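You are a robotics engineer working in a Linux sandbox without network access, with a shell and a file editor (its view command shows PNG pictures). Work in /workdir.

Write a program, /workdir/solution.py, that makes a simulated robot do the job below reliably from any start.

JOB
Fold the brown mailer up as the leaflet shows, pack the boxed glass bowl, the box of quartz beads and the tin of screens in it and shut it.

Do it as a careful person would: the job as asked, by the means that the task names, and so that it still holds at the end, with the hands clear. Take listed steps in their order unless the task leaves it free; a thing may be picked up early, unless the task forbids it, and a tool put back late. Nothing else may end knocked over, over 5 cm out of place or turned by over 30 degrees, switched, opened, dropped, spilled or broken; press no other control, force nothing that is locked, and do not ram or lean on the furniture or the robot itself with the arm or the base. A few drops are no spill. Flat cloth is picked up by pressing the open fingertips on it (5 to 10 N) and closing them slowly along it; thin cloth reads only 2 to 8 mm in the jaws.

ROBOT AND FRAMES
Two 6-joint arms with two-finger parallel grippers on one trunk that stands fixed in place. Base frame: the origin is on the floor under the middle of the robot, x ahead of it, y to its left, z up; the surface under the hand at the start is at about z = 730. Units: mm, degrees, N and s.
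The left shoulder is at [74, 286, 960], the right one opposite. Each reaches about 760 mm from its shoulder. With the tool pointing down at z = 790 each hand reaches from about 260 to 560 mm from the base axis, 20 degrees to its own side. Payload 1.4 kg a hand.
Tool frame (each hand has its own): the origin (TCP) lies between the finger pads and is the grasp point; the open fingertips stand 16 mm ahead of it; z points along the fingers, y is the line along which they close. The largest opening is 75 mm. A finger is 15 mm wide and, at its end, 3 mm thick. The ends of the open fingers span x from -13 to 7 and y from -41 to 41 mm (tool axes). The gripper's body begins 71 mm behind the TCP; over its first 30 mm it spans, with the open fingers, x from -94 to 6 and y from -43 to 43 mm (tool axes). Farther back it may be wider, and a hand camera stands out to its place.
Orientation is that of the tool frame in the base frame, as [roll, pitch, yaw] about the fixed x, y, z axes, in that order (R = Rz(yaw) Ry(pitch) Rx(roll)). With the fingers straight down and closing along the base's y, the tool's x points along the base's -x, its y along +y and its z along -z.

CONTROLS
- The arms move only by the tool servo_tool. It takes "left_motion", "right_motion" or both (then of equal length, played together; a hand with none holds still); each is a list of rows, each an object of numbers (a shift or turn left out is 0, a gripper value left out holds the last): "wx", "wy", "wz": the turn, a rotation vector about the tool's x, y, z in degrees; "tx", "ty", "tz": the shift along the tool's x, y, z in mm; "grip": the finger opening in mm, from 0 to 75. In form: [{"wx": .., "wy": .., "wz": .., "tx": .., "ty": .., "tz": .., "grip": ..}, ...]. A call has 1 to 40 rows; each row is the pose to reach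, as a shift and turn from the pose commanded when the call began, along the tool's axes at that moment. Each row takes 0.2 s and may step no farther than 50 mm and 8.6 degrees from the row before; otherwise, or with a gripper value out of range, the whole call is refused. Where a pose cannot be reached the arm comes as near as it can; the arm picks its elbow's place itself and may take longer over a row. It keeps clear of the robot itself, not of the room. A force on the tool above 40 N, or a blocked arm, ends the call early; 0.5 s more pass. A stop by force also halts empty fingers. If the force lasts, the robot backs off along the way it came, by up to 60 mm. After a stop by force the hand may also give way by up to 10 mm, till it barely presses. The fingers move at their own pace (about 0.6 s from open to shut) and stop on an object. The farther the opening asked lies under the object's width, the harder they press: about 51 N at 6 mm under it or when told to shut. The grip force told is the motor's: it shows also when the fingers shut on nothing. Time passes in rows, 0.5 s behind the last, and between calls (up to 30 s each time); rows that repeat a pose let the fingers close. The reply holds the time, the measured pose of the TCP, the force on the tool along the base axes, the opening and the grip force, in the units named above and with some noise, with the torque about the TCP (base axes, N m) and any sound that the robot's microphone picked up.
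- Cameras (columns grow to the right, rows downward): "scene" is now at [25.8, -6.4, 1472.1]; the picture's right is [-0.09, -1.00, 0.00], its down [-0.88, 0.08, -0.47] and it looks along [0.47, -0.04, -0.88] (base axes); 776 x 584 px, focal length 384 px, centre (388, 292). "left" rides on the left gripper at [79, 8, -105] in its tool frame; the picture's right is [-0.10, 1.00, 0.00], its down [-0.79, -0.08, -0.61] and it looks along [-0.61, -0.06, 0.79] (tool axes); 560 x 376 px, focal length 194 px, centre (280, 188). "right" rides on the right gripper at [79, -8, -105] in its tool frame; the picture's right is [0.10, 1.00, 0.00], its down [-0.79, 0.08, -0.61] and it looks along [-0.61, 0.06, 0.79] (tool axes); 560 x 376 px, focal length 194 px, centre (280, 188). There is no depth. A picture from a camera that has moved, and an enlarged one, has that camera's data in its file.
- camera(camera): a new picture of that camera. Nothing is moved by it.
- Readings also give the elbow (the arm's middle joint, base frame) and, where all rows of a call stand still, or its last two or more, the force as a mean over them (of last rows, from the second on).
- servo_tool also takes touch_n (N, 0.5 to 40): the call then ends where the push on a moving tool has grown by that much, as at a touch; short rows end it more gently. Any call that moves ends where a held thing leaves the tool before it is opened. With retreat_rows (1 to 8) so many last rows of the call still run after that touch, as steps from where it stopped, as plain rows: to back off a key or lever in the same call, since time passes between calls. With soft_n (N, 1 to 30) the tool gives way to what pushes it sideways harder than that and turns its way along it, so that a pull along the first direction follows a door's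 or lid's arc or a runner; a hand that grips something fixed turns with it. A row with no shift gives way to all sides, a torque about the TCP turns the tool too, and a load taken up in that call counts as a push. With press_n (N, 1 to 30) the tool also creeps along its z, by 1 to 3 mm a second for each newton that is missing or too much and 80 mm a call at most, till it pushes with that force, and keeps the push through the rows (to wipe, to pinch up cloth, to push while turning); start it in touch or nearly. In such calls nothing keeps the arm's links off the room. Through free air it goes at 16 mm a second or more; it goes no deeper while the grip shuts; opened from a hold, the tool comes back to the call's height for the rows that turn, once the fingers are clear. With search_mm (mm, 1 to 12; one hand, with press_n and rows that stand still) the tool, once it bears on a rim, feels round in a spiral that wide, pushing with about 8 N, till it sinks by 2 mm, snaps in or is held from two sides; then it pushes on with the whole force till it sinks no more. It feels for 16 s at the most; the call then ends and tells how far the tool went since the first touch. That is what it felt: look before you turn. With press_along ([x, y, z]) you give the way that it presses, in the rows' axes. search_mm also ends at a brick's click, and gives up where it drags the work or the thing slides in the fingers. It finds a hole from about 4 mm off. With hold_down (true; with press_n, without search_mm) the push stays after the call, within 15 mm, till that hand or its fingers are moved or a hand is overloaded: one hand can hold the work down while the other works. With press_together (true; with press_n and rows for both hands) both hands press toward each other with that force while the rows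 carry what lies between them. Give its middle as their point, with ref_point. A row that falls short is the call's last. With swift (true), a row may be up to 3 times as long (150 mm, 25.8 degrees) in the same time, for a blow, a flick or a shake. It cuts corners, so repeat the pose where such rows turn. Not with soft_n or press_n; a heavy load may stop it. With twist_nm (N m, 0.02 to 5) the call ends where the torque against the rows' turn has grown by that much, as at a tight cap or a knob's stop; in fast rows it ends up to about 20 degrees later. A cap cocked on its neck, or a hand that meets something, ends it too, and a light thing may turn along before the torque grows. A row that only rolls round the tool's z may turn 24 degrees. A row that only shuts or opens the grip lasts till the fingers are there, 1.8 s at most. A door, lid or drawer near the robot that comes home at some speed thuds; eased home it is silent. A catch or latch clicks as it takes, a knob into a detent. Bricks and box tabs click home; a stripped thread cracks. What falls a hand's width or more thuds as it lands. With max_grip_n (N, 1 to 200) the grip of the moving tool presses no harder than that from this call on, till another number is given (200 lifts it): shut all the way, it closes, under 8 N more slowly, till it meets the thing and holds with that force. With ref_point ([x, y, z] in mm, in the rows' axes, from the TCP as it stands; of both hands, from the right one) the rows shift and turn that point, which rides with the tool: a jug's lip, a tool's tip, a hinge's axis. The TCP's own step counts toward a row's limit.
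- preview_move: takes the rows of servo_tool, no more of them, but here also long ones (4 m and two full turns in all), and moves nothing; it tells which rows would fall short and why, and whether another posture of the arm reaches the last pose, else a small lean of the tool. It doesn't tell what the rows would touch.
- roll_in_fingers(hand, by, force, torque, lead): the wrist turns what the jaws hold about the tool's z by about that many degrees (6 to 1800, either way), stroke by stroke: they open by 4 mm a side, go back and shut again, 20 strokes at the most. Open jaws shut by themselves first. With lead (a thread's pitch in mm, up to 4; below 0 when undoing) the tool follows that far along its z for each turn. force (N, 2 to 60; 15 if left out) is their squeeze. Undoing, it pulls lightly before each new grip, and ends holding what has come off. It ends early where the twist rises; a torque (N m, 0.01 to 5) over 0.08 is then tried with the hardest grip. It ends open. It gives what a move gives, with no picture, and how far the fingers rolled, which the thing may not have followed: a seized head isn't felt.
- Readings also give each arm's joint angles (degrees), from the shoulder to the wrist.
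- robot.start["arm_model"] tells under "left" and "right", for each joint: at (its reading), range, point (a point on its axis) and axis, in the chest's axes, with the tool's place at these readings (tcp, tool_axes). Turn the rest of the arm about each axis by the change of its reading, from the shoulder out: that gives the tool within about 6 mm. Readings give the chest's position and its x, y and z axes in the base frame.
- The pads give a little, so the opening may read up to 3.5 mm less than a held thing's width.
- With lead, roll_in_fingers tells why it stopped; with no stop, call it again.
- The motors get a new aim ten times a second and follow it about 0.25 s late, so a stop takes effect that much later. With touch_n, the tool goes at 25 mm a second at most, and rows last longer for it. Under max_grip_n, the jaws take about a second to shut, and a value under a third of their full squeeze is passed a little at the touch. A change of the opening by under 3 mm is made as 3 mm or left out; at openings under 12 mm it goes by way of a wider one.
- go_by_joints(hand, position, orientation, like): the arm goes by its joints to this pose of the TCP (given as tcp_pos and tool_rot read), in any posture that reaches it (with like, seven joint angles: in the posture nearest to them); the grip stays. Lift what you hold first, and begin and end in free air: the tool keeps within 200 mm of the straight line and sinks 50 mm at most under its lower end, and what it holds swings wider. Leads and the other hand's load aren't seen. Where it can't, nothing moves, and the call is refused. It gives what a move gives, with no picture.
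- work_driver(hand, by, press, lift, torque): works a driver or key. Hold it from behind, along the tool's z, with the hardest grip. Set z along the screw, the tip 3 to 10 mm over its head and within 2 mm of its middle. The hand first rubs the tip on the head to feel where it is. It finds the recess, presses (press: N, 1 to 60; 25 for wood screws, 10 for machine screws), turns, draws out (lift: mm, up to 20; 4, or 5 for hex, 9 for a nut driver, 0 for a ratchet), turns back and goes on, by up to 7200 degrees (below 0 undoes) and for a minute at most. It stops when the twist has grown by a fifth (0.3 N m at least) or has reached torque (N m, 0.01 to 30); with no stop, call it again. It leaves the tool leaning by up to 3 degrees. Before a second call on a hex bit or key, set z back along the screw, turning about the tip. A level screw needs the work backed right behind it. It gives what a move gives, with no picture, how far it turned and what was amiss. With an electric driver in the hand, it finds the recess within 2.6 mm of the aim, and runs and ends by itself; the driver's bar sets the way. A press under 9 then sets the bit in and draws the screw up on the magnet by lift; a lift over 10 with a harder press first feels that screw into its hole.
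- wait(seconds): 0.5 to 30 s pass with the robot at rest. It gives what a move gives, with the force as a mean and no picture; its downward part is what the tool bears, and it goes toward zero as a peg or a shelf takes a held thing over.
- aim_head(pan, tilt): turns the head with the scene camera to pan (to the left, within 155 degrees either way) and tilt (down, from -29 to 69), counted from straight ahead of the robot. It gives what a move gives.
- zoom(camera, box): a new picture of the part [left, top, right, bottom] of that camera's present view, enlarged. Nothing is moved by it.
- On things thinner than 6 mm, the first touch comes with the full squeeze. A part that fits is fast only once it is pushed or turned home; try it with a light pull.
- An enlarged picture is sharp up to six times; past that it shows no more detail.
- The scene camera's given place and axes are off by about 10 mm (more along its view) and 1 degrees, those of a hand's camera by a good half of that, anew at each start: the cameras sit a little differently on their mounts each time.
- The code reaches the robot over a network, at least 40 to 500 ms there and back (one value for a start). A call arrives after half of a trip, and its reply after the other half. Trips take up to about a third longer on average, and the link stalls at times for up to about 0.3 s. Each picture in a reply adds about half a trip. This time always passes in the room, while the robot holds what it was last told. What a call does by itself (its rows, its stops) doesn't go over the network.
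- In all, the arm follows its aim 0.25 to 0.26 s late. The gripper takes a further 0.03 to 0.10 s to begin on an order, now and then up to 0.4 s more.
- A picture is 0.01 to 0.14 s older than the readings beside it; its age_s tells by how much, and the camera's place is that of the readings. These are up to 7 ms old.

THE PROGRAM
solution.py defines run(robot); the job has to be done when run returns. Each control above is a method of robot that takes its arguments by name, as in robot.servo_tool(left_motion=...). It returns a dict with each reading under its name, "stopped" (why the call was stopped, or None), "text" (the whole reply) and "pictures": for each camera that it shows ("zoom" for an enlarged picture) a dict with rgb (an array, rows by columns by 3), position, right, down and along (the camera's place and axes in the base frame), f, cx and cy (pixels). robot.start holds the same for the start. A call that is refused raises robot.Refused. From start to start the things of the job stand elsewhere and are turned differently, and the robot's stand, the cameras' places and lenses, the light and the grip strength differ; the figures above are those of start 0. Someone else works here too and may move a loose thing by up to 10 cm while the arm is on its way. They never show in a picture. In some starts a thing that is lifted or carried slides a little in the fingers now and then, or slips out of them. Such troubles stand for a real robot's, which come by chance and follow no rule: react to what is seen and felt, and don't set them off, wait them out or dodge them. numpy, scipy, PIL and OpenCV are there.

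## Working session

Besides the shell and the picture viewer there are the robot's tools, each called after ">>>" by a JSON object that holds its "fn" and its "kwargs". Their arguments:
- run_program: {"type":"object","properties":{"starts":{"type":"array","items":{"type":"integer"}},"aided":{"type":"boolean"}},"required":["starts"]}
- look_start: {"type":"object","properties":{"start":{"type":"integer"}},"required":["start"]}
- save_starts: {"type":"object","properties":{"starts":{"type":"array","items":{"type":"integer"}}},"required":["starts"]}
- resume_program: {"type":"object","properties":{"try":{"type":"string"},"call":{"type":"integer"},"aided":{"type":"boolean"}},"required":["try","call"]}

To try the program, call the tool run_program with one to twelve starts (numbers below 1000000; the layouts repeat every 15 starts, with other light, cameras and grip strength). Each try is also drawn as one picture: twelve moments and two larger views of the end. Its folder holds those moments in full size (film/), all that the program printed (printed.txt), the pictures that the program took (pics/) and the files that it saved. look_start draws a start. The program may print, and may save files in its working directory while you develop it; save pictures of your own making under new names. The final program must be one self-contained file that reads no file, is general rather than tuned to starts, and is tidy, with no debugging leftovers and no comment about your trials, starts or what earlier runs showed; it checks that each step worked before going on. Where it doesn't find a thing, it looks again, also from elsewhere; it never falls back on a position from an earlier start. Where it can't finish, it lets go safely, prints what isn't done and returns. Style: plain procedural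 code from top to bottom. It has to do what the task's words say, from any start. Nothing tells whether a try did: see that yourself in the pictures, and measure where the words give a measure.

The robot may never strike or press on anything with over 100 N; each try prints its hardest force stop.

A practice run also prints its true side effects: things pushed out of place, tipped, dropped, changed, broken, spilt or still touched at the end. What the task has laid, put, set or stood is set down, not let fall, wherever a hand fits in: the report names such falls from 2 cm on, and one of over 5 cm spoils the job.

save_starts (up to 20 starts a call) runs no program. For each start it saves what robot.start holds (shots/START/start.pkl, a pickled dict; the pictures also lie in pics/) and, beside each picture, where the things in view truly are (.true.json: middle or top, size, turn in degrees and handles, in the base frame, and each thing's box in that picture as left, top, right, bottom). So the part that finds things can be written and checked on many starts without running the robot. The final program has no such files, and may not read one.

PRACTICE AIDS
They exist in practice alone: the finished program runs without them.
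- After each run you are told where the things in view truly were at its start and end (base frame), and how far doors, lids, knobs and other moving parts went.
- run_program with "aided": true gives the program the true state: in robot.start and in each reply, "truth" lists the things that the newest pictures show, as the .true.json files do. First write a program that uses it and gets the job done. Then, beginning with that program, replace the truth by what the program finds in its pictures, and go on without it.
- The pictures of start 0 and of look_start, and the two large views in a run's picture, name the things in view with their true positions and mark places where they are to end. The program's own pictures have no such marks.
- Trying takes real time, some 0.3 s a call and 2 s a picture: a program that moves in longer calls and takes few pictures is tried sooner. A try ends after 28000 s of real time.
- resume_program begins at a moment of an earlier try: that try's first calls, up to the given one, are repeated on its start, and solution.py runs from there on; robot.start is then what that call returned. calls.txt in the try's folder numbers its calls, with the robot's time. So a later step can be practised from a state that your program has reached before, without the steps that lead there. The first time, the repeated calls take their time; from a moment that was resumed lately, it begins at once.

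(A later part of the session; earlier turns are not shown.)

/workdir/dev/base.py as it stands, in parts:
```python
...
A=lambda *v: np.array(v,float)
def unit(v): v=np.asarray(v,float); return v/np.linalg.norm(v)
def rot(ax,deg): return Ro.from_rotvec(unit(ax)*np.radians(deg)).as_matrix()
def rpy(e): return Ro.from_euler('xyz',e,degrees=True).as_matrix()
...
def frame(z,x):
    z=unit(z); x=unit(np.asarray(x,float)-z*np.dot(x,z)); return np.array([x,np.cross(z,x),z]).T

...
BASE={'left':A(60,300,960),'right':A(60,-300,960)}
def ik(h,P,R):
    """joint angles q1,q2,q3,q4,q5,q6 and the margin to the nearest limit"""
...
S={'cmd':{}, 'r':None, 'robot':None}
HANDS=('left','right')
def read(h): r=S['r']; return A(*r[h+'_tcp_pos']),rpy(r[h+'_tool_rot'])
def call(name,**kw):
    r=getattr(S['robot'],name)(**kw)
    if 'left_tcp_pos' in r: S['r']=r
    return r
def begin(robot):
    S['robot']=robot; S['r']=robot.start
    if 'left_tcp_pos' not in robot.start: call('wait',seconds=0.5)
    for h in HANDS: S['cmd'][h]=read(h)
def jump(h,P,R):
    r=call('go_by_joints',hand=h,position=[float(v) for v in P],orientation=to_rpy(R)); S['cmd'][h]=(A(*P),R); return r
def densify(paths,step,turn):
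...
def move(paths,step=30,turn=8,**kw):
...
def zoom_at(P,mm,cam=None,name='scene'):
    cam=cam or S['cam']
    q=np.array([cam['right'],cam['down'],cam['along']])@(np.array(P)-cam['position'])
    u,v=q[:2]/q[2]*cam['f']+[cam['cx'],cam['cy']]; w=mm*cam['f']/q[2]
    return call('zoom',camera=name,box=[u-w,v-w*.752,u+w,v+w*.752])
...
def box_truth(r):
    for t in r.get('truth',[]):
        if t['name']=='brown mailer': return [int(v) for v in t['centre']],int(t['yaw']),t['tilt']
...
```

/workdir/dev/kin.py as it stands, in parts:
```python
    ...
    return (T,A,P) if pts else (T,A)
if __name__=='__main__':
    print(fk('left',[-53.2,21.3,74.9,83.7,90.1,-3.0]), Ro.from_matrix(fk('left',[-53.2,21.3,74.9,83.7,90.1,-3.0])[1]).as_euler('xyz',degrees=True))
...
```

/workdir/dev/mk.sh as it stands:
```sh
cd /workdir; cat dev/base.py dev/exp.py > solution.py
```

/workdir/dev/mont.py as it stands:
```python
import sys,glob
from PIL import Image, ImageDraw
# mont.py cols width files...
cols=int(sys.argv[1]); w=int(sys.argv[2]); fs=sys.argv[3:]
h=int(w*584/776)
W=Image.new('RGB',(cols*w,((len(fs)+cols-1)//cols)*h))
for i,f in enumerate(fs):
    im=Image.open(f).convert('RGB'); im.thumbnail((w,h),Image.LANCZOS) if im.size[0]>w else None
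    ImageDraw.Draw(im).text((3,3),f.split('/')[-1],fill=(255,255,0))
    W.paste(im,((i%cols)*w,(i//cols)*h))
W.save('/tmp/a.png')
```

>>> {"fn": "run_program", "kwargs": {"starts": [0], "aided": true}}

```text
start 0: the program ran to its end; ended at 27 s after 24 calls; force stops 4, the hardest at 47 N; side effects: spares mailer is still touched; picture: runs/008_start0/film.png
truly, at the start (base frame, mm): brown mailer middle [441.0, 68.0, 731.0], turned -83.0 degrees; boxed glass bowl middle [322.0, -175.0, 742.0], turned 13.0 degrees; brown mailer inside top [445.0, 68.0, 733.0], turned -83.0 degrees; box of quartz beads middle [299.0, -296.0, 739.0], turned -43.0 degrees; tin of screens middle [421.0, -313.0, 739.0], turned -63.0 degrees; brown mailer front wall middle [349.0, 57.0, 731.0], turned to 0.0 degrees (shut 90.0, open 0.0); brown mailer right front ear middle [364.0, -65.0, 731.0], turned to -0.0 degrees (shut 90.0, open 0.0); brown mailer left front ear middle [336.0, 178.0, 731.0], turned to -0.0 degrees (shut 90.0, open 0.0); brown mailer right inner wall middle [464.0, -130.0, 731.0], turned to 0.0 degrees (shut 90.0, open 0.0); brown mailer right wall top middle [460.0, -96.0, 731.0], turned to 0.0 degrees (shut 90.0, open 0.0); brown mailer right outer wall middle [456.0, -62.0, 731.0], turned to 0.0 degrees (shut 90.0, open 0.0); brown mailer left outer wall middle [426.0, 197.0, 731.0], turned to 0.0 degrees (shut 90.0, open 0.0); brown mailer left wall top middle [422.0, 231.0, 731.0], turned to 0.0 degrees (shut 90.0, open 0.0); mailer leaflet middle [649.0, -285.0, 863.0], turned -90.0 degrees; brown mailer back wall middle [534.0, 78.0, 731.0], turned to -0.0 degrees (shut 90.0, open 0.0); brown mailer left inner wall middle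 [418.0, 265.0, 731.0], turned to 0.0 degrees (shut 90.0, open 0.0)
truly, at the end (base frame, mm): brown mailer middle [444.0, 68.0, 731.0], turned -84.0 degrees; boxed glass bowl middle [322.0, -175.0, 742.0], turned 13.0 degrees; brown mailer inside top [448.0, 68.0, 733.0], turned -84.0 degrees; box of quartz beads middle [299.0, -296.0, 739.0], turned -43.0 degrees; tin of screens middle [421.0, -313.0, 739.0], turned -63.0 degrees; brown mailer front wall middle [352.0, 58.0, 732.0], turned to 0.0 degrees (shut 90.0, open 0.0); brown mailer right outer wall middle [458.0, -61.0, 732.0], turned to 0.0 degrees (shut 90.0, open 0.0); brown mailer right back ear middle [549.0, -43.0, 732.0], turned to 0.0 degrees (shut 90.0, open 0.0); brown mailer right wall top middle [462.0, -96.0, 732.0], turned to -0.0 degrees (shut 90.0, open 0.0); brown mailer left front ear middle [339.0, 179.0, 732.0], turned to 0.0 degrees (shut 90.0, open 0.0); brown mailer back wall middle [536.0, 78.0, 732.0], turned to 0.0 degrees (shut 90.0, open 0.0); brown mailer right inner wall middle [466.0, -130.0, 732.0], turned to -0.0 degrees (shut 90.0, open 0.0); brown mailer right front ear middle [366.0, -64.0, 732.0], turned to 0.0 degrees (shut 90.0, open 0.0); brown mailer left outer wall middle [429.0, 197.0, 731.0], turned to -0.0 degrees (shut 90.0, open 0.0); brown mailer right lid wing middle [640.0, -21.0, 732.0], turned to 0.0 degrees (shut 90.0, open 0.0); brown mailer left wall top middle [425.0, 232.0, 731.0], turned to 0.0 degrees (shut 90.0, open 0.0)
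truly, parts that move: brown mailer front wall turns from 90 (shut) to 0 (open) degrees: 0 at the start, 0 to 0 on the way, 0 at the end; brown mailer right front ear turns from 90 (shut) to 0 (open) degrees: -0 at the start, -0 to -0 on the way, 0 at the end; brown mailer left front ear turns from 90 (shut) to 0 (open) degrees: -0 at the start, -0 to -0 on the way, 0 at the end; brown mailer right inner wall turns from 90 (shut) to 0 (open) degrees: 0 at the start, 0 to 0 on the way, -0 at the end; brown mailer right wall top turns from 90 (shut) to 0 (open) degrees: 0 at the start, 0 to 0 on the way, -0 at the end; brown mailer right outer wall turns from 90 (shut) to 0 (open) degrees: 0 at the start, 0 to 0 on the way, 0 at the end; brown mailer left outer wall turns from 90 (shut) to 0 (open) degrees: 0 at the start, 0 to 0 on the way, -0 at the end; brown mailer left wall top turns from 90 (shut) to 0 (open) degrees: 0 at the start, 0 to 0 on the way, 0 at the end
1], -83, 0)
STOP stopped in row 1 (left hand): the force on the tool passed its limit at 46 N (the readings are from after the stop); the commanded pose is now the measured one
-124 l [291.6  93.2 742.5] e [0. 0. 0.] F [-3.  -0.8  4.7] stops so far: 1, the hardest at 46 N | stopped in row 1 (left hand): the force on the tool passed its limit at 46 N (the readings are from after the stop); the commanded pose is now the measured one {} ([441, 68, 731], -83, 0)
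STOP stopped in row 1 (left hand): the force on the tool passed its limit at 46 N (the readings are from after the stop); the commanded pose is now the measured one
-120 l [292.4  93.4 742.9] e [0. 0. 0.] F [-3.6 -3.2  6.2] stops so far: 2, the hardest at 46 N | stopped in row 1 (left hand): the force on the tool passed its limit at 46 N (the readings are from after the stop); the commanded pose is now the measured one {} ([441, 68, 731], -83, 0)
STOP stopped in row 1 (left hand): the force on the tool passed its limit at 47 N (the readings are from after the stop); the commanded pose is now the measured one
-116 l [293.1  93.4 743.1] e [0. 0. 0.] F [-4.3 -0.6  4. ] stops so far: 3, the hardest at 47 N | stopped in row 1 (left hand): the force on the tool passed its limit at 47 N (the readings are from after the stop); the commanded pose is now the measured one {} ([441, 68, 731], -83, 0)
STOP stopped in row 1 (left hand): the force on the tool passed its limit at 42 N (the readings are from after the stop); the commanded pose is now the measured one
-112 l [301.   93.6 742.5] e [0. 0. 0.] F [-5.1 -1.5  6.8] stops so far: 4, the hardest at 47 N | stopped in row 1 (left hand): the force on the tool passed its limit at 42 N (the readings are from after the stop); the commanded pose is now the measured one {} ([441, 68, 731], -83, 0)
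(-112, -1) l [303.1  95.  741.6] e [-13.7   2.   -1.1] F [-23.5  -5.4  26.4] stops so far: 4, the hardest at 47 N {} ([441, 68, 731], -83, 0)
(-112, 3) l [313.5  95.3 745.2] e [-3.3  2.3 -1.5] F [-1.4  0.1  3.1] stops so far: 4, the hardest at 47 N {} ([444, 68, 731], -84, 0)
(-112, 8) l [317.1  93.4 748.8] e [ 0.3  0.4 -2.9] F [ 0.9 -3.1 -2.1] stops so far: 4, the hardest at 47 N {} ([444, 68, 732], -84, 0)
(-110, 14) l [319.7  94.2 754.4] e [ 0.9  0.9 -3.3] F [ 0.2 -0.8 -2.8] stops so far: 4, the hardest at 47 N {} ([444, 68, 731], -84, 0)
(-100, 18) l [329.3  96.  759.5] e [ 0.6  1.5 -2.2] F [-1.2  0.5 -1.9] stops so far: 4, the hardest at 47 N {} ([444, 68, 731], -84, 0)
```

```bash
cd /workdir; python3 dev/mont.py 3 400 runs/008_start0/pics/0[12]*zoom.png
```

```text
(no output)
```

View /tmp/a.png

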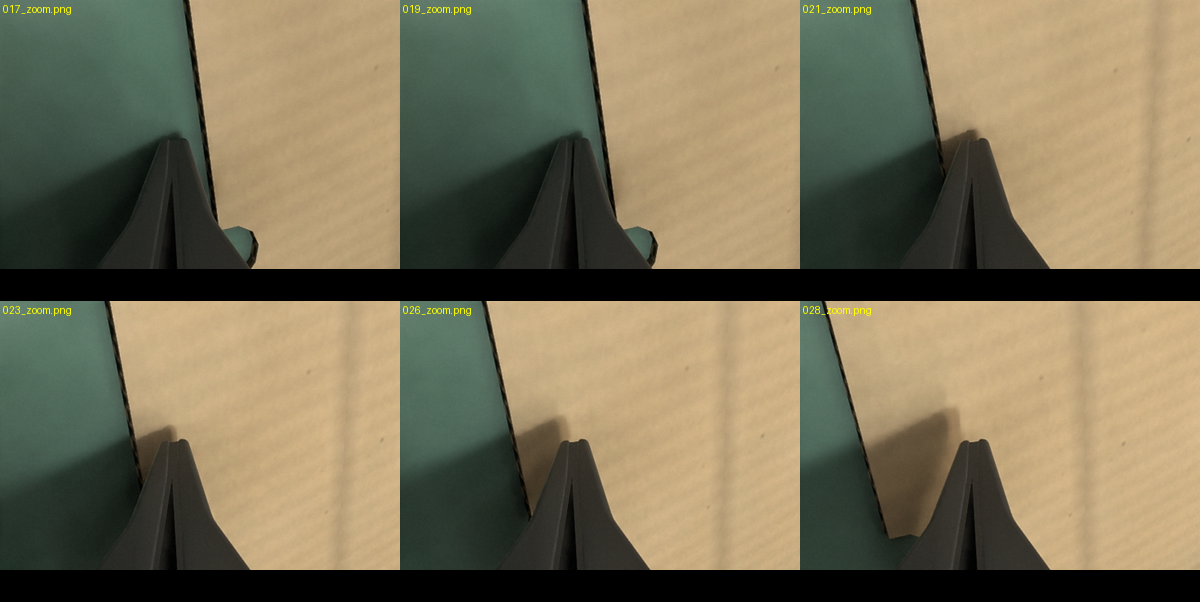

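```bash
cd /workdir; cat > dev/exp.py <<'EOF'
def run(robot):
    begin(robot); log=[]
    c,yaw,_=box_truth(robot.start); O=A(c[0],c[1],730)
    rng=np.random.default_rng(5)
    park={'left':(A(230,540,1000),rpy([180,0,-130])),'right':(A(230,-540,1000),rpy([180,0,130]))}
    for h in HANDS: jump(h,*park[h])
    S['cam']=call('camera',camera='scene')['pictures']['scene']
    z=zoom_at(O+A(80,0,0),320); log.append(('scene',dict(S['r']),z['pictures']['zoom'],robot.start['truth']))
    for h in HANDS:
        n=0
        while n<26:
            tip=O+A(rng.uniform(-120,80),rng.uniform(-130,130),rng.uniform(30,160))
            e=unit((tip-BASE[h])*[1,1,0]); z=A(0,0,-1)+e*rng.uniform(-.2,.9)+np.cross(e,[0,0,1])*rng.uniform(-.6,.6)
            R=frame(z,rot([0,0,1],rng.uniform(-100,100))@-e); P=tip-16*R[:,2]
            q,m=ik(h,P,R)
            if m<5 or (P-166*R[:,2]-44*R[:,0])[0]<220: continue
            try: jump(h,P,R)
            except robot.Refused as e: print(e); continue
            if n==0: move({h:[(P,R,0)]})
            r=call('camera',camera=h); n+=1
            log.append((h,dict(S['r']),r['pictures'][h],(P,R)))
        jump(h,*park[h])
    pickle.dump(log,open('cal.pkl','wb'))
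    print(box_truth(call('camera',camera='scene')))
EOF
sh dev/mk.sh
```

```text
(no output)
```

>>> {"fn": "run_program", "kwargs": {"starts": [0,8], "aided": true}}

```text
start 0: the program ran to its end; ended at 128 s after 113 calls; force stops 0; side effects: none; picture: runs/009_start0/film.png
truly, at the start (base frame, mm): brown mailer middle [441.0, 68.0, 731.0], turned -83.0 degrees; boxed glass bowl middle [322.0, -175.0, 742.0], turned 13.0 degrees; brown mailer inside top [445.0, 68.0, 733.0], turned -83.0 degrees; box of quartz beads middle [299.0, -296.0, 739.0], turned -43.0 degrees; tin of screens middle [421.0, -313.0, 739.0], turned -63.0 degrees; brown mailer front wall middle [349.0, 57.0, 731.0], turned to 0.0 degrees (shut 90.0, open 0.0); brown mailer right front ear middle [364.0, -65.0, 731.0], turned to -0.0 degrees (shut 90.0, open 0.0); brown mailer left front ear middle [336.0, 178.0, 731.0], turned to -0.0 degrees (shut 90.0, open 0.0); brown mailer right inner wall middle [464.0, -130.0, 731.0], turned to 0.0 degrees (shut 90.0, open 0.0); brown mailer right wall top middle [460.0, -96.0, 731.0], turned to 0.0 degrees (shut 90.0, open 0.0); brown mailer right outer wall middle [456.0, -62.0, 731.0], turned to 0.0 degrees (shut 90.0, open 0.0); brown mailer left outer wall middle [426.0, 197.0, 731.0], turned to 0.0 degrees (shut 90.0, open 0.0); brown mailer left wall top middle [422.0, 231.0, 731.0], turned to 0.0 degrees (shut 90.0, open 0.0); mailer leaflet middle [649.0, -285.0, 863.0], turned -90.0 degrees; brown mailer back wall middle [534.0, 78.0, 731.0], turned to -0.0 degrees (shut 90.0, open 0.0); brown mailer left inner wall middle [418.0, 265.0, 731.0], turned to 0.0 degrees (shut 90.0, open 0.0)
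truly, at the end (base frame, mm): brown mailer middle [441.0, 68.0, 731.0], turned -83.0 degrees; boxed glass bowl middle [322.0, -175.0, 742.0], turned 13.0 degrees; brown mailer inside top [445.0, 68.0, 733.0], turned -83.0 degrees; box of quartz beads middle [299.0, -296.0, 739.0], turned -43.0 degrees; tin of screens middle [421.0, -313.0, 739.0], turned -63.0 degrees; brown mailer left inner wall middle [418.0, 265.0, 731.0], turned to 0.0 degrees (shut 90.0, open 0.0)
truly, parts that move: brown mailer front wall turns from 90 (shut) to 0 (open) degrees: 0 at the start, 0 to 0 on the way, 0 at the end; brown mailer right front ear turns from 90 (shut) to 0 (open) degrees: -0 at the start, -0 to -0 on the way, -0 at the end; brown mailer left front ear turns from 90 (shut) to 0 (open) degrees: -0 at the start, -0 to -0 on the way, -0 at the end; brown mailer right inner wall turns from 90 (shut) to 0 (open) degrees: 0 at the start, 0 to 0 on the way, 0 at the end; brown mailer right wall top turns from 90 (shut) to 0 (open) degrees: 0 at the start, 0 to 0 on the way, 0 at the end; brown mailer right outer wall turns from 90 (shut) to 0 (open) degrees: 0 at the start, 0 to 0 on the way, 0 at the end; brown mailer left outer wall turns from 90 (shut) to 0 (open) degrees: 0 at the start, 0 to 0 on the way, 0 at the end; brown mailer left wall top turns from 90 (shut) to 0 (open) degrees: 0 at the start, 0 to 0 on the way, 0 at the end
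([441, 68, 731], -83, 0)

start 8: the program ran to its end; ended at 102 s after 113 calls; force stops 0; side effects: none; picture: runs/009_start8/film.png
truly, at the start (base frame, mm): brown mailer middle [403.0, 42.0, 731.0], turned -68.0 degrees; boxed glass bowl middle [374.0, -232.0, 742.0], turned -81.0 degrees; brown mailer inside top [406.0, 44.0, 733.0], turned -68.0 degrees; box of quartz beads middle [449.0, -290.0, 739.0], turned -67.0 degrees; tin of screens middle [455.0, -393.0, 739.0], turned -169.0 degrees; brown mailer front wall middle [317.0, 7.0, 731.0], turned to 0.0 degrees (shut 90.0, open 0.0); brown mailer left front ear middle [272.0, 121.0, 731.0], turned to -0.0 degrees (shut 90.0, open 0.0); brown mailer left outer wall middle [354.0, 163.0, 731.0], turned to 0.0 degrees (shut 90.0, open 0.0); brown mailer right front ear middle [363.0, -106.0, 731.0], turned to -0.0 degrees (shut 90.0, open 0.0); brown mailer left wall top middle [341.0, 195.0, 731.0], turned to 0.0 degrees (shut 90.0, open 0.0); brown mailer left inner wall middle [328.0, 227.0, 731.0], turned to 0.0 degrees (shut 90.0, open 0.0); brown mailer right outer wall middle [451.0, -78.0, 731.0], turned to 0.0 degrees (shut 90.0, open 0.0); brown mailer back wall middle [489.0, 77.0, 731.0], turned to -0.0 degrees (shut 90.0, open 0.0); brown mailer left back ear middle [442.0, 190.0, 731.0], turned to 0.0 degrees (shut 90.0, open 0.0); brown mailer right wall top middle [464.0, -111.0, 731.0], turned to 0.0 degrees (shut 90.0, open 0.0); brown mailer right inner wall middle [477.0, -143.0, 731.0], turned to 0.0 degrees (shut 90.0, open 0.0)
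truly, at the end (base frame, mm): brown mailer middle [403.0, 42.0, 731.0], turned -68.0 degrees; boxed glass bowl middle [374.0, -232.0, 742.0], turned -81.0 degrees; brown mailer inside top [406.0, 44.0, 733.0], turned -68.0 degrees; box of quartz beads middle [449.0, -290.0, 739.0], turned -67.0 degrees; tin of screens middle [455.0, -393.0, 739.0], turned -169.0 degrees; brown mailer left inner wall middle [328.0, 227.0, 731.0], turned to 0.0 degrees (shut 90.0, open 0.0)
truly, parts that move: brown mailer front wall turns from 90 (shut) to 0 (open) degrees: 0 at the start, 0 to 0 on the way, 0 at the end; brown mailer left front ear turns from 90 (shut) to 0 (open) degrees: -0 at the start, -0 to -0 on the way, -0 at the end; brown mailer left outer wall turns from 90 (shut) to 0 (open) degrees: 0 at the start, 0 to 0 on the way, 0 at the end; brown mailer right front ear turns from 90 (shut) to 0 (open) degrees: -0 at the start, -0 to -0 on the way, -0 at the end; brown mailer left wall top turns from 90 (shut) to 0 (open) degrees: 0 at the start, 0 to 0 on the way, 0 at the end; brown mailer left inner wall turns from 90 (shut) to 0 (open) degrees: 0 at the start, 0 to 0 on the way, 0 at the end; brown mailer right outer wall turns from 90 (shut) to 0 (open) degrees: 0 at the start, 0 to 0 on the way, 0 at the end; brown mailer back wall turns from 90 (shut) to 0 (open) degrees: -0 at the start, -0 to -0 on the way, -0 at the end
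([403, 42, 731], -68, 0)
```

```bash
ls /workdir/runs
```

```text
002_start9
003_start9
004_start9
005_start0
006_start0
007_start0
008_start0
009_start0
009_start8
```

```bash
cd /workdir; cat > dev/geo0.py <<'EOF'
import numpy as np, cv2
from scipy.optimize import least_squares
pairs={
'fw':((340,891),(723,884)),'fe0':((340,886),(723,880)),'fe1':((277,883),(789,876)),'fe2':((224,856),(837,847)),'fe3':((223,779),(835,769)),'fe4':((230,771),(828,762)),
'ow':((204,768),(856,757)),'iw0':((204,761),(856,749)),'iw1':((68,756),(991,740)),'tab0':((61,727),(997,713)),'tab1':((61,690),(997,675)),'tab2':((59,596),(995,580)),'tab3':((59,556),(995,541)),
'iw2':((64,531),(987,513)),'iw3':((199,522),(851,510)),'ow2':((199,514),(851,501)),'be4':((225,508),(825,498)),'be3':((217,501),(833,490)),'be2':((215,424),(831,412)),'be1':((267,395),(782,386)),'be0':((331,391),(715,383)),'bw':((331,385),(715,378)),
'wg0':((345,380),(701,373)),'wg1':((320,373),(727,366)),'wg2':((293,355),(752,346)),'wg3':((262,320),(782,310)),'wg4':((236,277),(806,267)),'wg5':((235,196),(805,184)),'wg6':((342,156),(696,149)),'lid':((342,141),(696,134)),'tk0':((352,141),(686,134)),'tk1':((351,65),(683,62)),'tk2':((362,35),(671,31)),'tk3':((395,20),(640,18)),
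's0':((339,729),(719,723)),'s1':((348,729),(709,723)),'s2':((338,679),(718,672)),'s3':((337,599),(716,592)),'s4':((336,547),(715,540)),'n0':((510,888),(554,888)),'n1':((517,872),(547,872))}
px=np.array(list(pairs.values()),float); names=list(pairs)
def res(p):
    H=np.append(p,1).reshape(3,3); q=cv2.perspectiveTransform(((px-[527,637])/500).reshape(-1,1,2),H).reshape(-1,2,2)*250
    res.q=q; g=lambda n:q[names.index(n)]
    return np.r_[q[:,0,0]-q[:,1,0],q[:,0,1]+q[:,1,1],5*A_(g('fw')[:,0].mean()+124.3,g('bw')[:,0].mean()-124.5,g('ow')[:,0].mean()+g('ow2')[:,0].mean(),g('ow')[0,1]-g('ow')[1,1]-323,g('fw')[0,1]-g('fw')[1,1]-g('bw')[0,1]+g('bw')[1,1])]
A_=lambda *v:np.array(v)
r=least_squares(res,[0,-1,0,-1,0,0,0,0]); res(r.x); q=res.q
print(np.abs(r.fun).max())
print({n:(round(q[i,:,0].mean(),1),round((q[i,0,1]-q[i,1,1])/2,1)) for i,n in enumerate(names)})
EOF
python3 dev/geo0.py | sed 's/np.float64//g; s/((/(/g; s/), (/, /g; s/))/)/g'
```

```text
1.5517333511583047
{'fw': (-124.3, 94.9), 'fe0': (-122.1, 94.9), 'fe1': (-120.4, 126.9), 'fe2': (-106.5, 151.9), 'fe3': (-68.4, 151.6), 'fe4': (-64.7, 148.1), 'ow': (-62.7, 161.5), 'iw0': (-59.0, 161.5), 'iw1': (-55.6, 228.6), 'tab0': (-41.8, 231.8), 'tab1': (-23.3, 231.7), 'tab2': (23.1, 231.6), 'tab3': (42.5, 231.6), 'iw2': (55.6, 228.3), 'iw3': (58.5, 161.3), 'ow2': (62.7, 161.3), 'be4': (64.9, 148.4), 'be3': (68.6, 152.4), 'be2': (106.6, 152.3), 'be1': (120.1, 127.3), 'be0': (121.8, 94.9), 'bw': (124.5, 94.9), 'wg0': (127.0, 88.0), 'wg1': (130.4, 100.6), 'wg2': (139.7, 113.5), 'wg3': (157.1, 128.5), 'wg4': (178.2, 140.8), 'wg5': (218.3, 140.8), 'wg6': (236.7, 87.4), 'lid': (244.0, 87.4), 'tk0': (244.0, 82.5), 'tk1': (280.2, 81.9), 'tk2': (295.1, 76.2), 'tk3': (301.9, 60.4), 's0': (-44.7, 94.1), 's1': (-44.7, 89.4), 's2': (-19.9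, 94.1), 's3': (19.5, 93.8), 's4': (45.0, 93.8), 'n0': (-124.5, 10.9), 'n1': (-116.6, 7.4)}
```

```bash
cd /workdir; cat > dev/model.py <<'EOF'

# ---------------------------------------------------------------- the mailer
from scipy.optimize import least_squares
from scipy.ndimage import map_coordinates
TABLE=730.0; MID=1.5
def _mirror(half): return half+[(x,-y) for x,y in half[::-1]]
# name: parent, hinge point, direction from the hinge into the panel, outline
PANELS={'base':(None,None,None,_mirror([(-61.5,98),(61.5,98)])),
 'front':('base',(-61.5,0),(-1,0),_mirror([(-113.5,0),(-116.6,7.4),(-124.3,10.9),(-124.3,95),(-61.5,95)])),
 'back':('base',(61.5,0),(1,0),_mirror([(61.5,95),(124.5,95)])),
 'lid':('back',(124.5,0),(1,0),_mirror([(124.5,87.4),(244,87.4)])),
 'tuck':('lid',(244,0),(1,0),_mirror([(244,82.5),(280.2,82),(289,80.6),(295.1,76.2),(300,69),(301.9,60.4)]))}
for _s,_n in ((1,'L'),(-1,'R')):
    _f=lambda pts:[(x,_s*y) for x,y in pts]
    _ear=[(122,95),(120.3,127),(106.5,152),(68.5,152),(64.8,148.2),(64.8,95)]
    PANELS.update({'fear'+_n:('front',(0,95*_s),(0,_s),_f([(-x,y) for x,y in _ear])),
     'bear'+_n:('back',(0,95*_s),(0,_s),_f(_ear)),
     'outer'+_n:('base',(0,98*_s),(0,_s),_f([(-62.7,98),(-62.7,161.5),(62.7,161.5),(62.7,98)])),
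     'top'+_n:('outer'+_n,(0,161.5*_s),(0,_s),_f([(-58.8,161.5),(-58.5,168.3),(58.5,168.3),(58.8,161.5)])),
     'inner'+_n:('top'+_n,(0,168.3*_s),(0,_s),_f([(-58.5,168.3),(-55.6,228.5),(55.6,228.5),(58.5,168.3)])),
     'wing'+_n:('lid',(0,87.4*_s),(0,_s),_f([(127,87.4),(130.4,100.6),(139.7,113.5),(157.1,128.5),(178.2,140.8),(218.3,140.8),(236.7,87.4)]))})
SLOTS=[[(a*19.7,b*89.4),(a*19.7,b*94),(a*44.8,b*94),(a*44.8,b*89.4)] for a in (1,-1) for b in (1,-1)]
def rigid(R=np.eye(3),t=(0,0,0)): T=np.eye(4); T[:3,:3]=R; T[:3,3]=t; return T
def put(T,p): return np.asarray(p,float)@T[:3,:3].T+T[:3,3]
def box_frame(x,y,yaw): return rigid(rot((0,0,1),yaw),(x,y,TABLE))
def fold(ang):
    T={}
    for n,(par,p,d,_) in PANELS.items():
        if par is None: T[n]=np.eye(4); continue
        R=rot((d[1],-d[0],0),ang.get(n,0)); c=A(*p,MID); T[n]=T[par]@rigid(R,c-R@c)
    return T
def inside(poly,p): return cv2.pointPolygonTest(np.float32(poly),(float(p[0]),float(p[1])),False)>0
def cut_edges(step=4):
    """points on the cut edges: panel, point, outward normal"""
    out=[]
    for n,poly,sign in [(n,v[3],1) for n,v in PANELS.items()]+[('base',s,-1) for s in SLOTS]:
        for a,b in zip(poly,poly[1:]+poly[:1]):
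            a,b=A(*a),A(*b); L=np.linalg.norm(b-a)
            if L<6: continue
            nr=A(b[1]-a[1],a[0]-b[0])/L
            if inside(poly,(a+b)/2+nr*.3)==(sign>0): nr=-nr
            k=max(1,int(L/step))
            for t in (np.arange(k)+.5)/k:
                p=a+(b-a)*t
                if sign<0 or not any(inside(v[3],p+nr*.6) for v in PANELS.values()): out.append((n,p,nr))
    return out
EDGES=cut_edges()
def flat_outline():
    E=[(p,nr) for n,p,nr in EDGES if not any(inside(v[3],p+nr*4.2) for v in PANELS.values())]
    return np.array([[*p,3] for p,_ in E]),np.array([[*nr,0] for _,nr in E])
FLAT=flat_outline()
# ---------------------------------------------------------------- cameras
def cam_pose(pic): return rigid(np.array([pic['right'],pic['down'],pic['along']]).T,pic['position'])
def project(pic,T,P):
    q=(np.asarray(P,float)-T[:3,3])@T[:3,:3]
    return q[...,:2]/np.maximum(q[...,2:],1)*pic['f']+[pic['cx']-.5,pic['cy']-.5]
def card_image(pic):
    g=cv2.GaussianBlur(pic['rgb'].astype('f4'),(0,0),.8); return g[...,0]-g[...,2],g
def nudge(T,d,about): R=Ro.from_rotvec(np.radians(d[3:6])).as_matrix(); return rigid(R,about-R@about+d[:3])@T
def find_edges(img,uv,nrm,reach):
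    """offset along each normal where card gives way to the mat"""
    c,g=img; s=np.arange(-reach-3,reach+3.01,.5); xy=uv[:,None]+s[None,:,None]*nrm[:,None]
    smp=lambda im:map_coordinates(im,[xy[...,1],xy[...,0]],order=1,cval=np.nan)
    v=smp(c); d=np.nan_to_num(v[:,:-2]-v[:,2:]); d[:,:5]=0; d[:,-5:]=0
    i=np.clip(d.argmax(1),5,d.shape[1]-6); k=np.arange(len(i)); a,b,cc=d[k,i-1],d[k,i],d[k,i+1]
    off=s[i+1]+.25*(a-cc)/np.minimum(a-2*b+cc,-1e-3)
    r,gr=smp(g[...,0]),smp(g[...,1]); j=np.minimum(i+8,len(s)-1)
    ok=(b>4)&(b>=a)&(b>=cc)&(gr[k,j]>r[k,j]*1.12)&(r[k,i-5]>gr[k,i-5]*1.03)
    return off,ok
def fit_camera(pic,T,P,N,reaches=(16,10,6,3,3)):
    img=card_image(pic); h,w=img[0].shape; c=P.mean(0)
    for reach in reaches:
        uv=project(pic,T,P); t=project(pic,T,P+np.cross(N,(0,0,1)))-uv; nr=np.c_[t[:,1],-t[:,0]]
        nr/=np.linalg.norm(nr,axis=1)[:,None]+1e-9; nr*=np.sign(((project(pic,T,P+N)-uv)*nr).sum(1))[:,None]
        off,ok=find_edges(img,uv,nr,reach); ok&=((P-T[:3,3])@T[:3,2]>20)
        if ok.sum()<30: return T,0,9,None
        tg=(uv+off[:,None]*nr)[ok]
        f=lambda d:np.r_[((project(pic,nudge(T,d,c),P[ok])-tg)*nr[ok]).sum(1),d*.01]
        r=least_squares(f,np.zeros(6),loss='cauchy',f_scale=reach/6); T=nudge(T,r.x,c)
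    e=r.fun[:-6]; good=np.abs(e)<1
    return T,good.sum(),np.sqrt(np.mean(e[good]**2)),(np.flatnonzero(ok),e,tg,nr[ok],r.jac)
EOF
cat > dev/t_cal.py <<'EOF'
exec(open('/workdir/dev/base.py').read()); exec(open('/workdir/dev/model.py').read())
import sys
out={}
for run in sys.argv[1:]:
    log=pickle.load(open(f'/workdir/runs/{run}/cal.pkl','rb'))
    tr=log[0][3]; m=[t for t in tr if t['name']=='brown mailer'][0]; B=box_frame(*m['centre'][:2],m['yaw']+90)
    P,N=put(B,FLAT[0]),FLAT[1]@B[:3,:3].T
    res=[]; ims=[]
    for h,r,pic,cmd in log:
        T0=cam_pose(pic); T,n,rms,dd=fit_camera(pic,T0,P,N,(24,16,10,6,3,3))
        if h=='scene': print(h,n,round(rms,2),T[:3,3]-T0[:3,3],Ro.from_matrix(T[:3,:3]@T0[:3,:3].T).as_rotvec(degrees=True))
        else:
            R=rpy(r[h+'_tool_rot']); tip=A(*r[h+'_tcp_pos'])+16*R[:,2]; D=T@np.linalg.inv(T0)
            if run==sys.argv[1]: print(h[0],n,round(rms,2),'tip',put(D,tip)-tip,'rot',Ro.from_matrix(R.T@D[:3,:3]@R).as_rotvec(degrees=True),A(*r[h+'_joint angles']).round())
        res.append((h,r,{k:v for k,v in pic.items() if k!='rgb'},cmd,T,n,rms,dd))
        im=pic['rgb'].copy()
        for u in project(pic,T,P):
            if abs(u).max()<2000: cv2.circle(im,(int(round(u[0])),int(round(u[1]))),1,(255,0,255),-1)
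        ims.append(im)
    pickle.dump((B,res),open(f'/workdir/runs/{run}/fit.pkl','wb'))
    cv2.imwrite('/tmp/a.png',np.vstack([np.hstack(ims[1+i*3:4+i*3]) for i in (0,9)])[...,::-1])
EOF
python3 dev/t_cal.py 009_start0 009_start8
```

```text
scene 358 0.34 [-12.6  -3.2  17.4] [ 0.6 -0.2  0.6]
l 163 0.31 tip [ 1.2 -0.7  1.9] rot [-1.6 -1.2  0. ] [ 32.  55.   0.  62.  64. 119. -10.]
l 117 0.19 tip [ 4.7 -4.5  6.4] rot [-1.9  0.3  1.8] [ 48.  37.   0. 119. -17.  84. -57.]
l 252 0.3 tip [-0.2  1.   3.1] rot [-1.4 -1.6  0.9] [ 22.   2.   0. 130.  13.  98.  -2.]
l 139 0.28 tip [ 5.1 -8.3 -3. ] rot [-1.9  1.5  1.9] [ 37.  63.   0.  39.  74.  65. -91.]
l 186 0.25 tip [ 4.4 -3.9  8.5] rot [-2.   1.4  1.9] [ 15.  22.   0. 138. -18.  68. -98.]
l 178 0.3 tip [-3.   1.5 -0.8] rot [ 0.8 -1.4  1.2] [30. 40.  0. 99. 11. 91. 59.]
l 200 0.24 tip [ 5.5 -6.3  2.4] rot [-2.3  0.1  1.2] [ 47.  22.   0. 103.  35.  91. -49.]
l 182 0.33 tip [-2.1 -1.5 -0.3] rot [ 1.7 -0.7  1.1] [ 18.   9.   0. 167. -32.  94.  85.]
l 294 0.28 tip [-3.2  2.  -4. ] rot [-0.5 -2.   1.7] [ 8. 33.  0. 96. 51. 74. 24.]
l 188 0.31 tip [-1.7  1.1  1. ] rot [ 0.1 -1.6  0.5] [ 38.  37.   0.  99.  19. 115.  38.]
l 251 0.3 tip [-3.8  1.1 -2.8] rot [ 0.9 -1.5  0.9] [33. 55.  0. 46. 78. 98. 57.]
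l 241 0.38 tip [-2.5  1.  -4.1] rot [-0.2 -1.7  2.1] [  8.  18.   0. 130.   2.  54.  38.]
l 151 0.27 tip [0.7 0.8 0.9] rot [-0.9 -1.5  1.1] [38. 37.  0. 87. 20. 96. 11.]
l 206 0.38 tip [1.3 1.2 2.7] rot [-1.1 -1.3 -0. ] [ 33.  37.   0. 101.  38. 122.  -2.]
l 277 0.27 tip [ 5.6  0.1 -2.8] rot [-2.6  0.5  2. ] [  9.  30.   0.  86.  59.  59. -68.]
l 191 0.23 tip [ 5.8 -7.8  4.1] rot [-2.3  0.7  1.3] [ 44.  19.   0. 127.  15.  88. -73.]
l 241 0.29 tip [-1.3  1.7 -1.8] rot [-0.  -1.8  1. ] [ 18.  11.   0. 114.  37.  92.  31.]
l 179 0.26 tip [-3.2  1.6 -3.7] rot [ 0.1 -1.9  1.5] [26. 54.  0. 50. 63. 83. 42.]
l 231 0.32 tip [-3.6 -0.1 -3.4] rot [ 0.9 -1.3  1.3] [37. 49.  0. 83. 47. 83. 68.]
l 257 0.32 tip [-4.5 -0.7 -2.7] rot [ 0.9 -1.3  1.8] [ 24.  28.   0. 117.  11.  67.  74.]
l 200 0.34 tip [-4.  -0.6  0. ] rot [ 1.3 -0.7  0.8] [ 29.  13.   0. 141.  -9. 105.  76.]
l 217 0.22 tip [ 7.2 -5.2  2.4] rot [-2.4  1.   0.9] [ 32.  27.   0. 103.  42.  92. -83.]
l 247 0.33 tip [ 1.5 -1.2  3.2] rot [-1.1 -1.3  0.3] [ 55.  14.   0. 133.   5. 123.  10.]
l 260 0.3 tip [ 2.4  1.6 -0.2] rot [-1.7 -1.6  1.1] [ 28.  24.   0. 101.  34.  86.  -2.]
l 249 0.32 tip [-5.9 -3.4 -0.4] rot [ 1.5 -0.1  0.8] [ 40.  28.   0. 108.  16. 109.  99.]
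l 257 0.33 tip [ 5.1 -5.3  4.5] rot [-2.5  0.5  0.6] [ 29.  35.   0. 105.  28. 109. -77.]
r 294 0.34 tip [ 1.4 -3.5 -7.1] rot [ 1.6  0.9 -3.2] [ 50.  39.   0.  73.  70. 102.  51.]
r 281 0.32 tip [ 3.1 -5.3 -8.1] rot [ 1.4  1.8 -3.2] [ 47.  23.   0. 104.  34.  94.  10.]
r 262 0.35 tip [ 2.7 -1.  -7.7] rot [ 2.   0.8 -2.8] [ 37.  31.   0. 128. -18.  77.  62.]
r 201 0.24 tip [ 7.7 -4.6 -4.7] rot [-0.5  1.2 -3.3] [ 56.  23.   0. 125.  19.  99. -84.]
r 197 0.21 tip [ 5.4 -1.6 -8.1] rot [-0.3  1.3 -2.7] [ 31.  33.   0. 102.   7.  68. -76.]
r 237 0.36 tip [-0.1 -2.  -9.5] rot [ 2.1  0.6 -3.2] [47. 49.  0. 77. 28. 88. 76.]
r 268 0.29 tip [-0.6  1.7 -4.7] rot [ 1.8  0.8 -2.3] [ 22.  36.   0. 100.  39.  58.  48.]
r 203 0.27 tip [-1.1  2.9 -7.9] rot [ 1.6  1.5 -2.6] [21. 42.  0. 95.  6. 64. 26.]
r 170 0.29 tip [ 1.3  0.1 -9.2] rot [ 1.5  1.3 -3.4] [ 29.  36.   0. 116. -11.  99.  51.]
r 252 0.28 tip [ 0.7 -0.4 -9.5] rot [ 1.4  1.8 -2.5] [ 30.  25.   0. 105.  14.  62.   2.]
r 257 0.33 tip [-0.1 -1.  -8.4] rot [ 1.8  1.4 -2.7] [ 37.  29.   0. 100.  24.  66.  31.]
r 232 0.29 tip [ 1.1 -2.1 -9.1] rot [ 1.7  1.7 -2.8] [38. 30.  0. 98. 19. 77. 15.]
r 255 0.27 tip [ 4.1 -4.9 -8.7] rot [ 0.7  2.  -3.3] [ 55.  28.   0.  90.  44.  95. -19.]
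r 273 0.3 tip [ 4.7 -3.5 -6.5] rot [-0.2  1.4 -3. ] [ 36.  46.   0.  64.  51.  90. -72.]
r 226 0.37 tip [ 3.7 -6.5 -7.4] rot [ 1.5  1.5 -3.4] [ 58.  53.   0.  67.  52. 111.  23.]
r 155 0.3 tip [  2.1   0.5 -10.2] rot [ 1.7  1.  -3.3] [ 29.  18.   0. 112.  10.  99.  64.]
r 141 0.33 tip [-0.4 -0.7 -7.6] rot [ 2.4  0.4 -2.3] [42. 53.  0. 84. 13. 57. 74.]
r 177 0.25 tip [  4.   -4.8 -10.6] rot [ 0.8  2.2 -3. ] [ 49.  36.   0. 109.  -5.  82. -14.]
r 215 0.41 tip [ 2.2  0.4 -9.4] rot [ 2.   0.7 -3.1] [ 35.  22.   0. 119.  -3.  92.  81.]
r 169 0.33 tip [ 1.2 -2.9 -9.6] rot [ 1.9  1.2 -2.7] [36. 66.  0. 41. 48. 73. 38.]
r 224 0.25 tip [ 3.2 -1.5 -6.8] rot [-0.2  1.4 -2.8] [ 34.  45.   0.  70.  65.  73. -81.]
r 228 0.32 tip [ 6.9 -4.1 -6.9] rot [-0.   1.2 -4. ] [ 53.  31.   0. 109.   4. 118. -56.]
r 282 0.31 tip [ 0.2 -0.1 -5.2] rot [ 1.6  1.2 -2.4] [ 23.  36.   0. 105.  25.  58.  28.]
r 281 0.32 tip [ 4.9 -3.7 -9.2] rot [ 1.   1.5 -3.8] [ 53.  16.   0. 121.   8. 117.   7.]
r 203 0.28 tip [ 6.8 -6.9 -6.3] rot [ 0.5  1.8 -3.4] [ 61.  38.   0.  88.  44. 108. -38.]
r 155 0.31 tip [ 3.5 -2.1 -9.9] rot [ 1.7  0.7 -3.6] [ 42.  45.   0.  93.   4. 111.  78.]
scene 346 0.4 [ 15.3   0.3 -10.6] [ 1.2 -0.3  0. ]
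```

View /tmp/a.png

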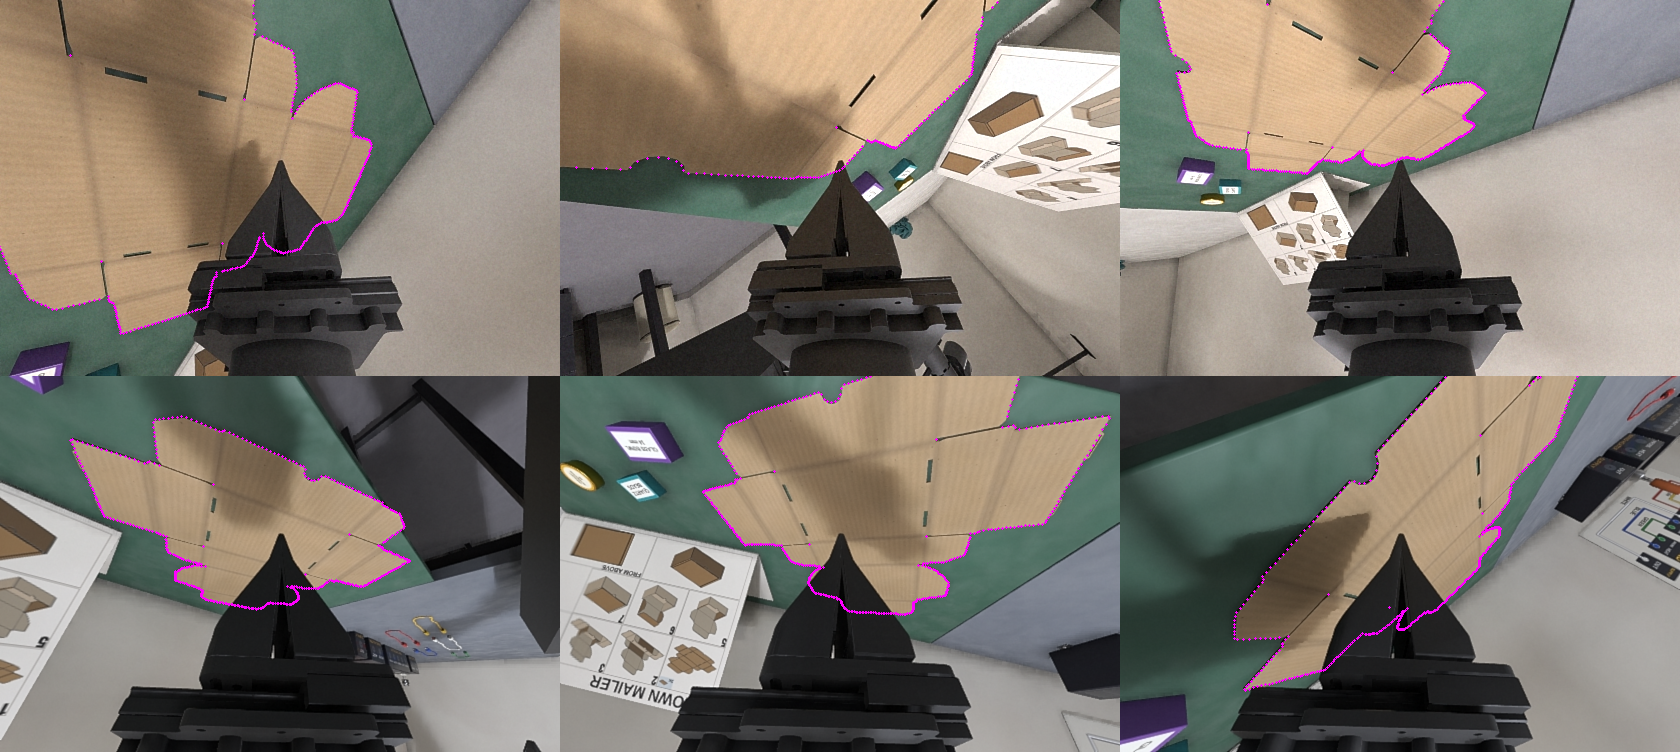

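```bash
cd /workdir; cat > dev/t_err.py <<'EOF'
exec(open('/workdir/dev/base.py').read()); exec(open('/workdir/dev/model.py').read())
import sys
np.set_printoptions(precision=2,suppress=True,linewidth=200)
def screws(h,P,R):
    W=P-166.3*R[:,2]-44*R[:,0]; q,_=ik(h,P,R); az=np.radians(q[0]); e=A(np.cos(az),np.sin(az),0); n=A(-e[1],e[0],0); Z=A(0,0,1)
    f=unit(R[:,2]-n*(R[:,2]@n)); sh=BASE[h]+20*e; el=sh+264*(np.sin(np.radians(q[1]))*e+np.cos(np.radians(q[1]))*Z)
    return [(Z,BASE[h]),(n,sh),(n,el),(n,W-74*f),(np.cross(f,n),W),(R[:,2],W)],q
def grav(h,P,R):
    sc,q=screws(h,P,R); W=sc[4][1]
    ms=[(1.47,(sc[1][1]+sc[2][1])/2,1),(0.98,(sc[2][1]+sc[3][1])/2,2),(0.47,(sc[3][1]+W)/2,3),(0.4,W,4),(0.7,W+70*R[:,2]+8*R[:,0],5)]
    return A(*[sum(np.cross(c-p,A(0,0,-9.81e-3*m))@a for m,c,k in ms if k>=j) for j,(a,p) in enumerate(sc)])
def basis(h,P,R,kind):
    sc,q=screws(h,P,R); tip=P+16*R[:,2]; k=np.pi/180
    tw=lambda a,p:np.r_[np.cross(a,tip-p)*k,a]
    c={}
    for j,s in enumerate(sc): c['q%d'%(j+1)]=tw(*s)
    for i in range(3):
        c['mt%d'%i]=np.r_[R[:,i],0,0,0]; c['mr%d'%i]=tw(R[:,i],P+R@A(79,0,-105))
        c['bt%d'%i]=np.r_[np.eye(3)[i],0,0,0]; c['br%d'%i]=tw(np.eye(3)[i],BASE[h])
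    g=grav(h,P,R)
    for j in range(1,6):
        if 'g' in kind: c['g%d'%(j+1)]=tw(*sc[j])*g[j]
        if 's' in kind and j>2: c['s%d'%(j+1)]=tw(*sc[j])*np.tanh(g[j]/.03)
    if 'k' in kind:
        for j in range(6): c['k%d'%(j+1)]=tw(*sc[j])*(q[j]-[0,35,100,30,0,0][j])/50
    if 'h' in kind:
        for j in range(6): c['h%d'%(j+1)]=tw(*sc[j])*np.sin(np.radians(q[j])); c['i%d'%(j+1)]=tw(*sc[j])*np.cos(np.radians(q[j]))
    if 'l' in kind:
        c['l2']=np.r_[unit(sc[2][1]-sc[1][1]),0,0,0]; c['l3']=np.r_[unit(sc[3][1]-sc[2][1]),0,0,0]
    return c
if __name__=='__main__':
  for run in sys.argv[1:]:
    B,res=pickle.load(open(f'/workdir/runs/{run}/fit.pkl','rb'))
    for h in HANDS:
      for kind in ('','g','gs','gk','gh','gsl','gsk'):
        X=[];Y=[]
        for hh,r,pic,cmd,T,n,rms,dd in res:
            if hh!=h or n<100: continue
            R=rpy(r[h+'_tool_rot']); P=A(*r[h+'_tcp_pos']); tip=P+16*R[:,2]; D=T@np.linalg.inv(cam_pose(pic))
            Y.append(np.r_[put(D,tip)-tip,Ro.from_matrix(D[:3,:3]).as_rotvec(degrees=True)]); c=basis(h,P,R,kind); X.append(np.array(list(c.values())).T)
        w=A(1,1,1,4,4,4); X=np.array(X);Y=np.array(Y); Xw=(X*w[:,None]).reshape(-1,X.shape[2]); Yw=(Y*w).ravel()
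        pri=A(*[.05 if n[0]=='q' else .5 if n[0]=='b' else .15 for n in c])
        p=np.linalg.solve(Xw.T@Xw+np.diag(pri**2),Xw.T@Yw); e=Y-X@p
        print(run,h,kind,e.std(0), {n:round(float(v),2) for n,v in zip(c,p)} if kind=='gs' else '')
EOF
python3 dev/t_err.py 009_start0 009_start8
```

```text
009_start0 left  [0.77 0.79 0.65 0.16 0.11 0.15] 
009_start0 left g [0.59 0.7  0.51 0.11 0.11 0.13] 
009_start0 left gs [0.56 0.71 0.51 0.11 0.11 0.13] {'q1': -0.11, 'q2': -0.38, 'q3': 0.07, 'q4': -1.75, 'q5': 0.61, 'q6': 2.6, 'mt0': 0.52, 'mr0': -0.38, 'bt0': -6.9, 'br0': 0.05, 'mt1': 0.91, 'mr1': 0.33, 'bt1': -2.6, 'br1': -0.72, 'mt2': 1.4, 'mr2': -1.66, 'bt2': -1.62, 'br2': -0.0, 'g2': 0.05, 'g3': 0.05, 'g4': 0.35, 's4': -0.06, 'g5': 1.13, 's5': 0.04, 'g6': -0.45, 's6': 0.0}
009_start0 left gk [0.55 0.65 0.45 0.1  0.1  0.12] 
009_start0 left gh [0.56 0.63 0.42 0.11 0.1  0.11] 
009_start0 left gsl [0.46 0.67 0.47 0.1  0.09 0.13] 
009_start0 left gsk [0.53 0.65 0.45 0.1  0.1  0.12] 
009_start0 right  [0.72 0.86 0.57 0.17 0.09 0.15] 
009_start0 right g [0.62 0.77 0.49 0.1  0.09 0.1 ] 
009_start0 right gs [0.63 0.76 0.49 0.09 0.09 0.1 ] {'q1': 0.12, 'q2': 1.12, 'q3': -0.31, 'q4': 0.41, 'q5': 0.07, 'q6': -1.7, 'mt0': 1.32, 'mr0': 0.73, 'bt0': 5.59, 'br0': 0.1, 'mt1': 0.42, 'mr1': 0.66, 'bt1': 0.32, 'br1': -0.96, 'mt2': 3.8, 'mr2': -1.09, 'bt2': 0.98, 'br2': 0.0, 'g2': -0.01, 'g3': 0.11, 'g4': 0.37, 's4': 0.05, 'g5': 1.31, 's5': 0.01, 'g6': -0.71, 's6': -0.03}
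009_start0 right gk [0.59 0.74 0.45 0.09 0.08 0.11] 
009_start0 right gh [0.59 0.67 0.44 0.09 0.08 0.11] 
009_start0 right gsl [0.62 0.72 0.49 0.09 0.09 0.1 ] 
009_start0 right gsk [0.6  0.73 0.46 0.09 0.08 0.11] 
009_start8 left  [0.46 0.77 0.46 0.17 0.16 0.12] 
009_start8 left g [0.41 0.66 0.39 0.11 0.14 0.1 ] 
009_start8 left gs [0.43 0.65 0.39 0.1  0.13 0.09] {'q1': -0.22, 'q2': -0.02, 'q3': -0.01, 'q4': -0.22, 'q5': 0.31, 'q6': -2.27, 'mt0': -1.94, 'mr0': 0.21, 'bt0': -0.57, 'br0': 0.2, 'mt1': -0.27, 'mr1': -0.5, 'bt1': 1.65, 'br1': -0.89, 'mt2': -4.44, 'mr2': 0.32, 'bt2': -2.07, 'br2': -0.0, 'g2': 0.04, 'g3': 0.03, 'g4': 0.34, 's4': 0.06, 'g5': 0.93, 's5': 0.04, 'g6': 0.43, 's6': -0.07}
009_start8 left gk [0.39 0.61 0.38 0.11 0.12 0.09] 
009_start8 left gh [0.36 0.6  0.36 0.1  0.12 0.09] 
009_start8 left gsl [0.41 0.57 0.36 0.1  0.13 0.09] 
009_start8 left gsk [0.4  0.6  0.38 0.1  0.12 0.09] 
009_start8 right  [0.62 0.9  0.55 0.19 0.12 0.17] 
009_start8 right g [0.61 0.78 0.56 0.11 0.08 0.14] 
009_start8 right gs [0.6  0.77 0.55 0.11 0.08 0.14] {'q1': -0.34, 'q2': 0.6, 'q3': 0.32, 'q4': -0.69, 'q5': 1.15, 'q6': -0.95, 'mt0': -14.31, 'mr0': 0.04, 'bt0': -1.16, 'br0': -0.07, 'mt1': 0.28, 'mr1': -0.21, 'bt1': 1.21, 'br1': -1.38, 'mt2': 12.93, 'mr2': -0.72, 'bt2': -1.1, 'br2': -0.0, 'g2': 0.02, 'g3': 0.06, 'g4': 0.38, 's4': 0.04, 'g5': 1.22, 's5': 0.05, 'g6': -0.55, 's6': -0.01}
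009_start8 right gk [0.56 0.68 0.53 0.1  0.08 0.13] 
009_start8 right gh [0.52 0.59 0.49 0.11 0.09 0.11] 
009_start8 right gsl [0.57 0.62 0.56 0.1  0.08 0.14] 
009_start8 right gsk [0.55 0.67 0.53 0.1  0.08 0.13] 
```

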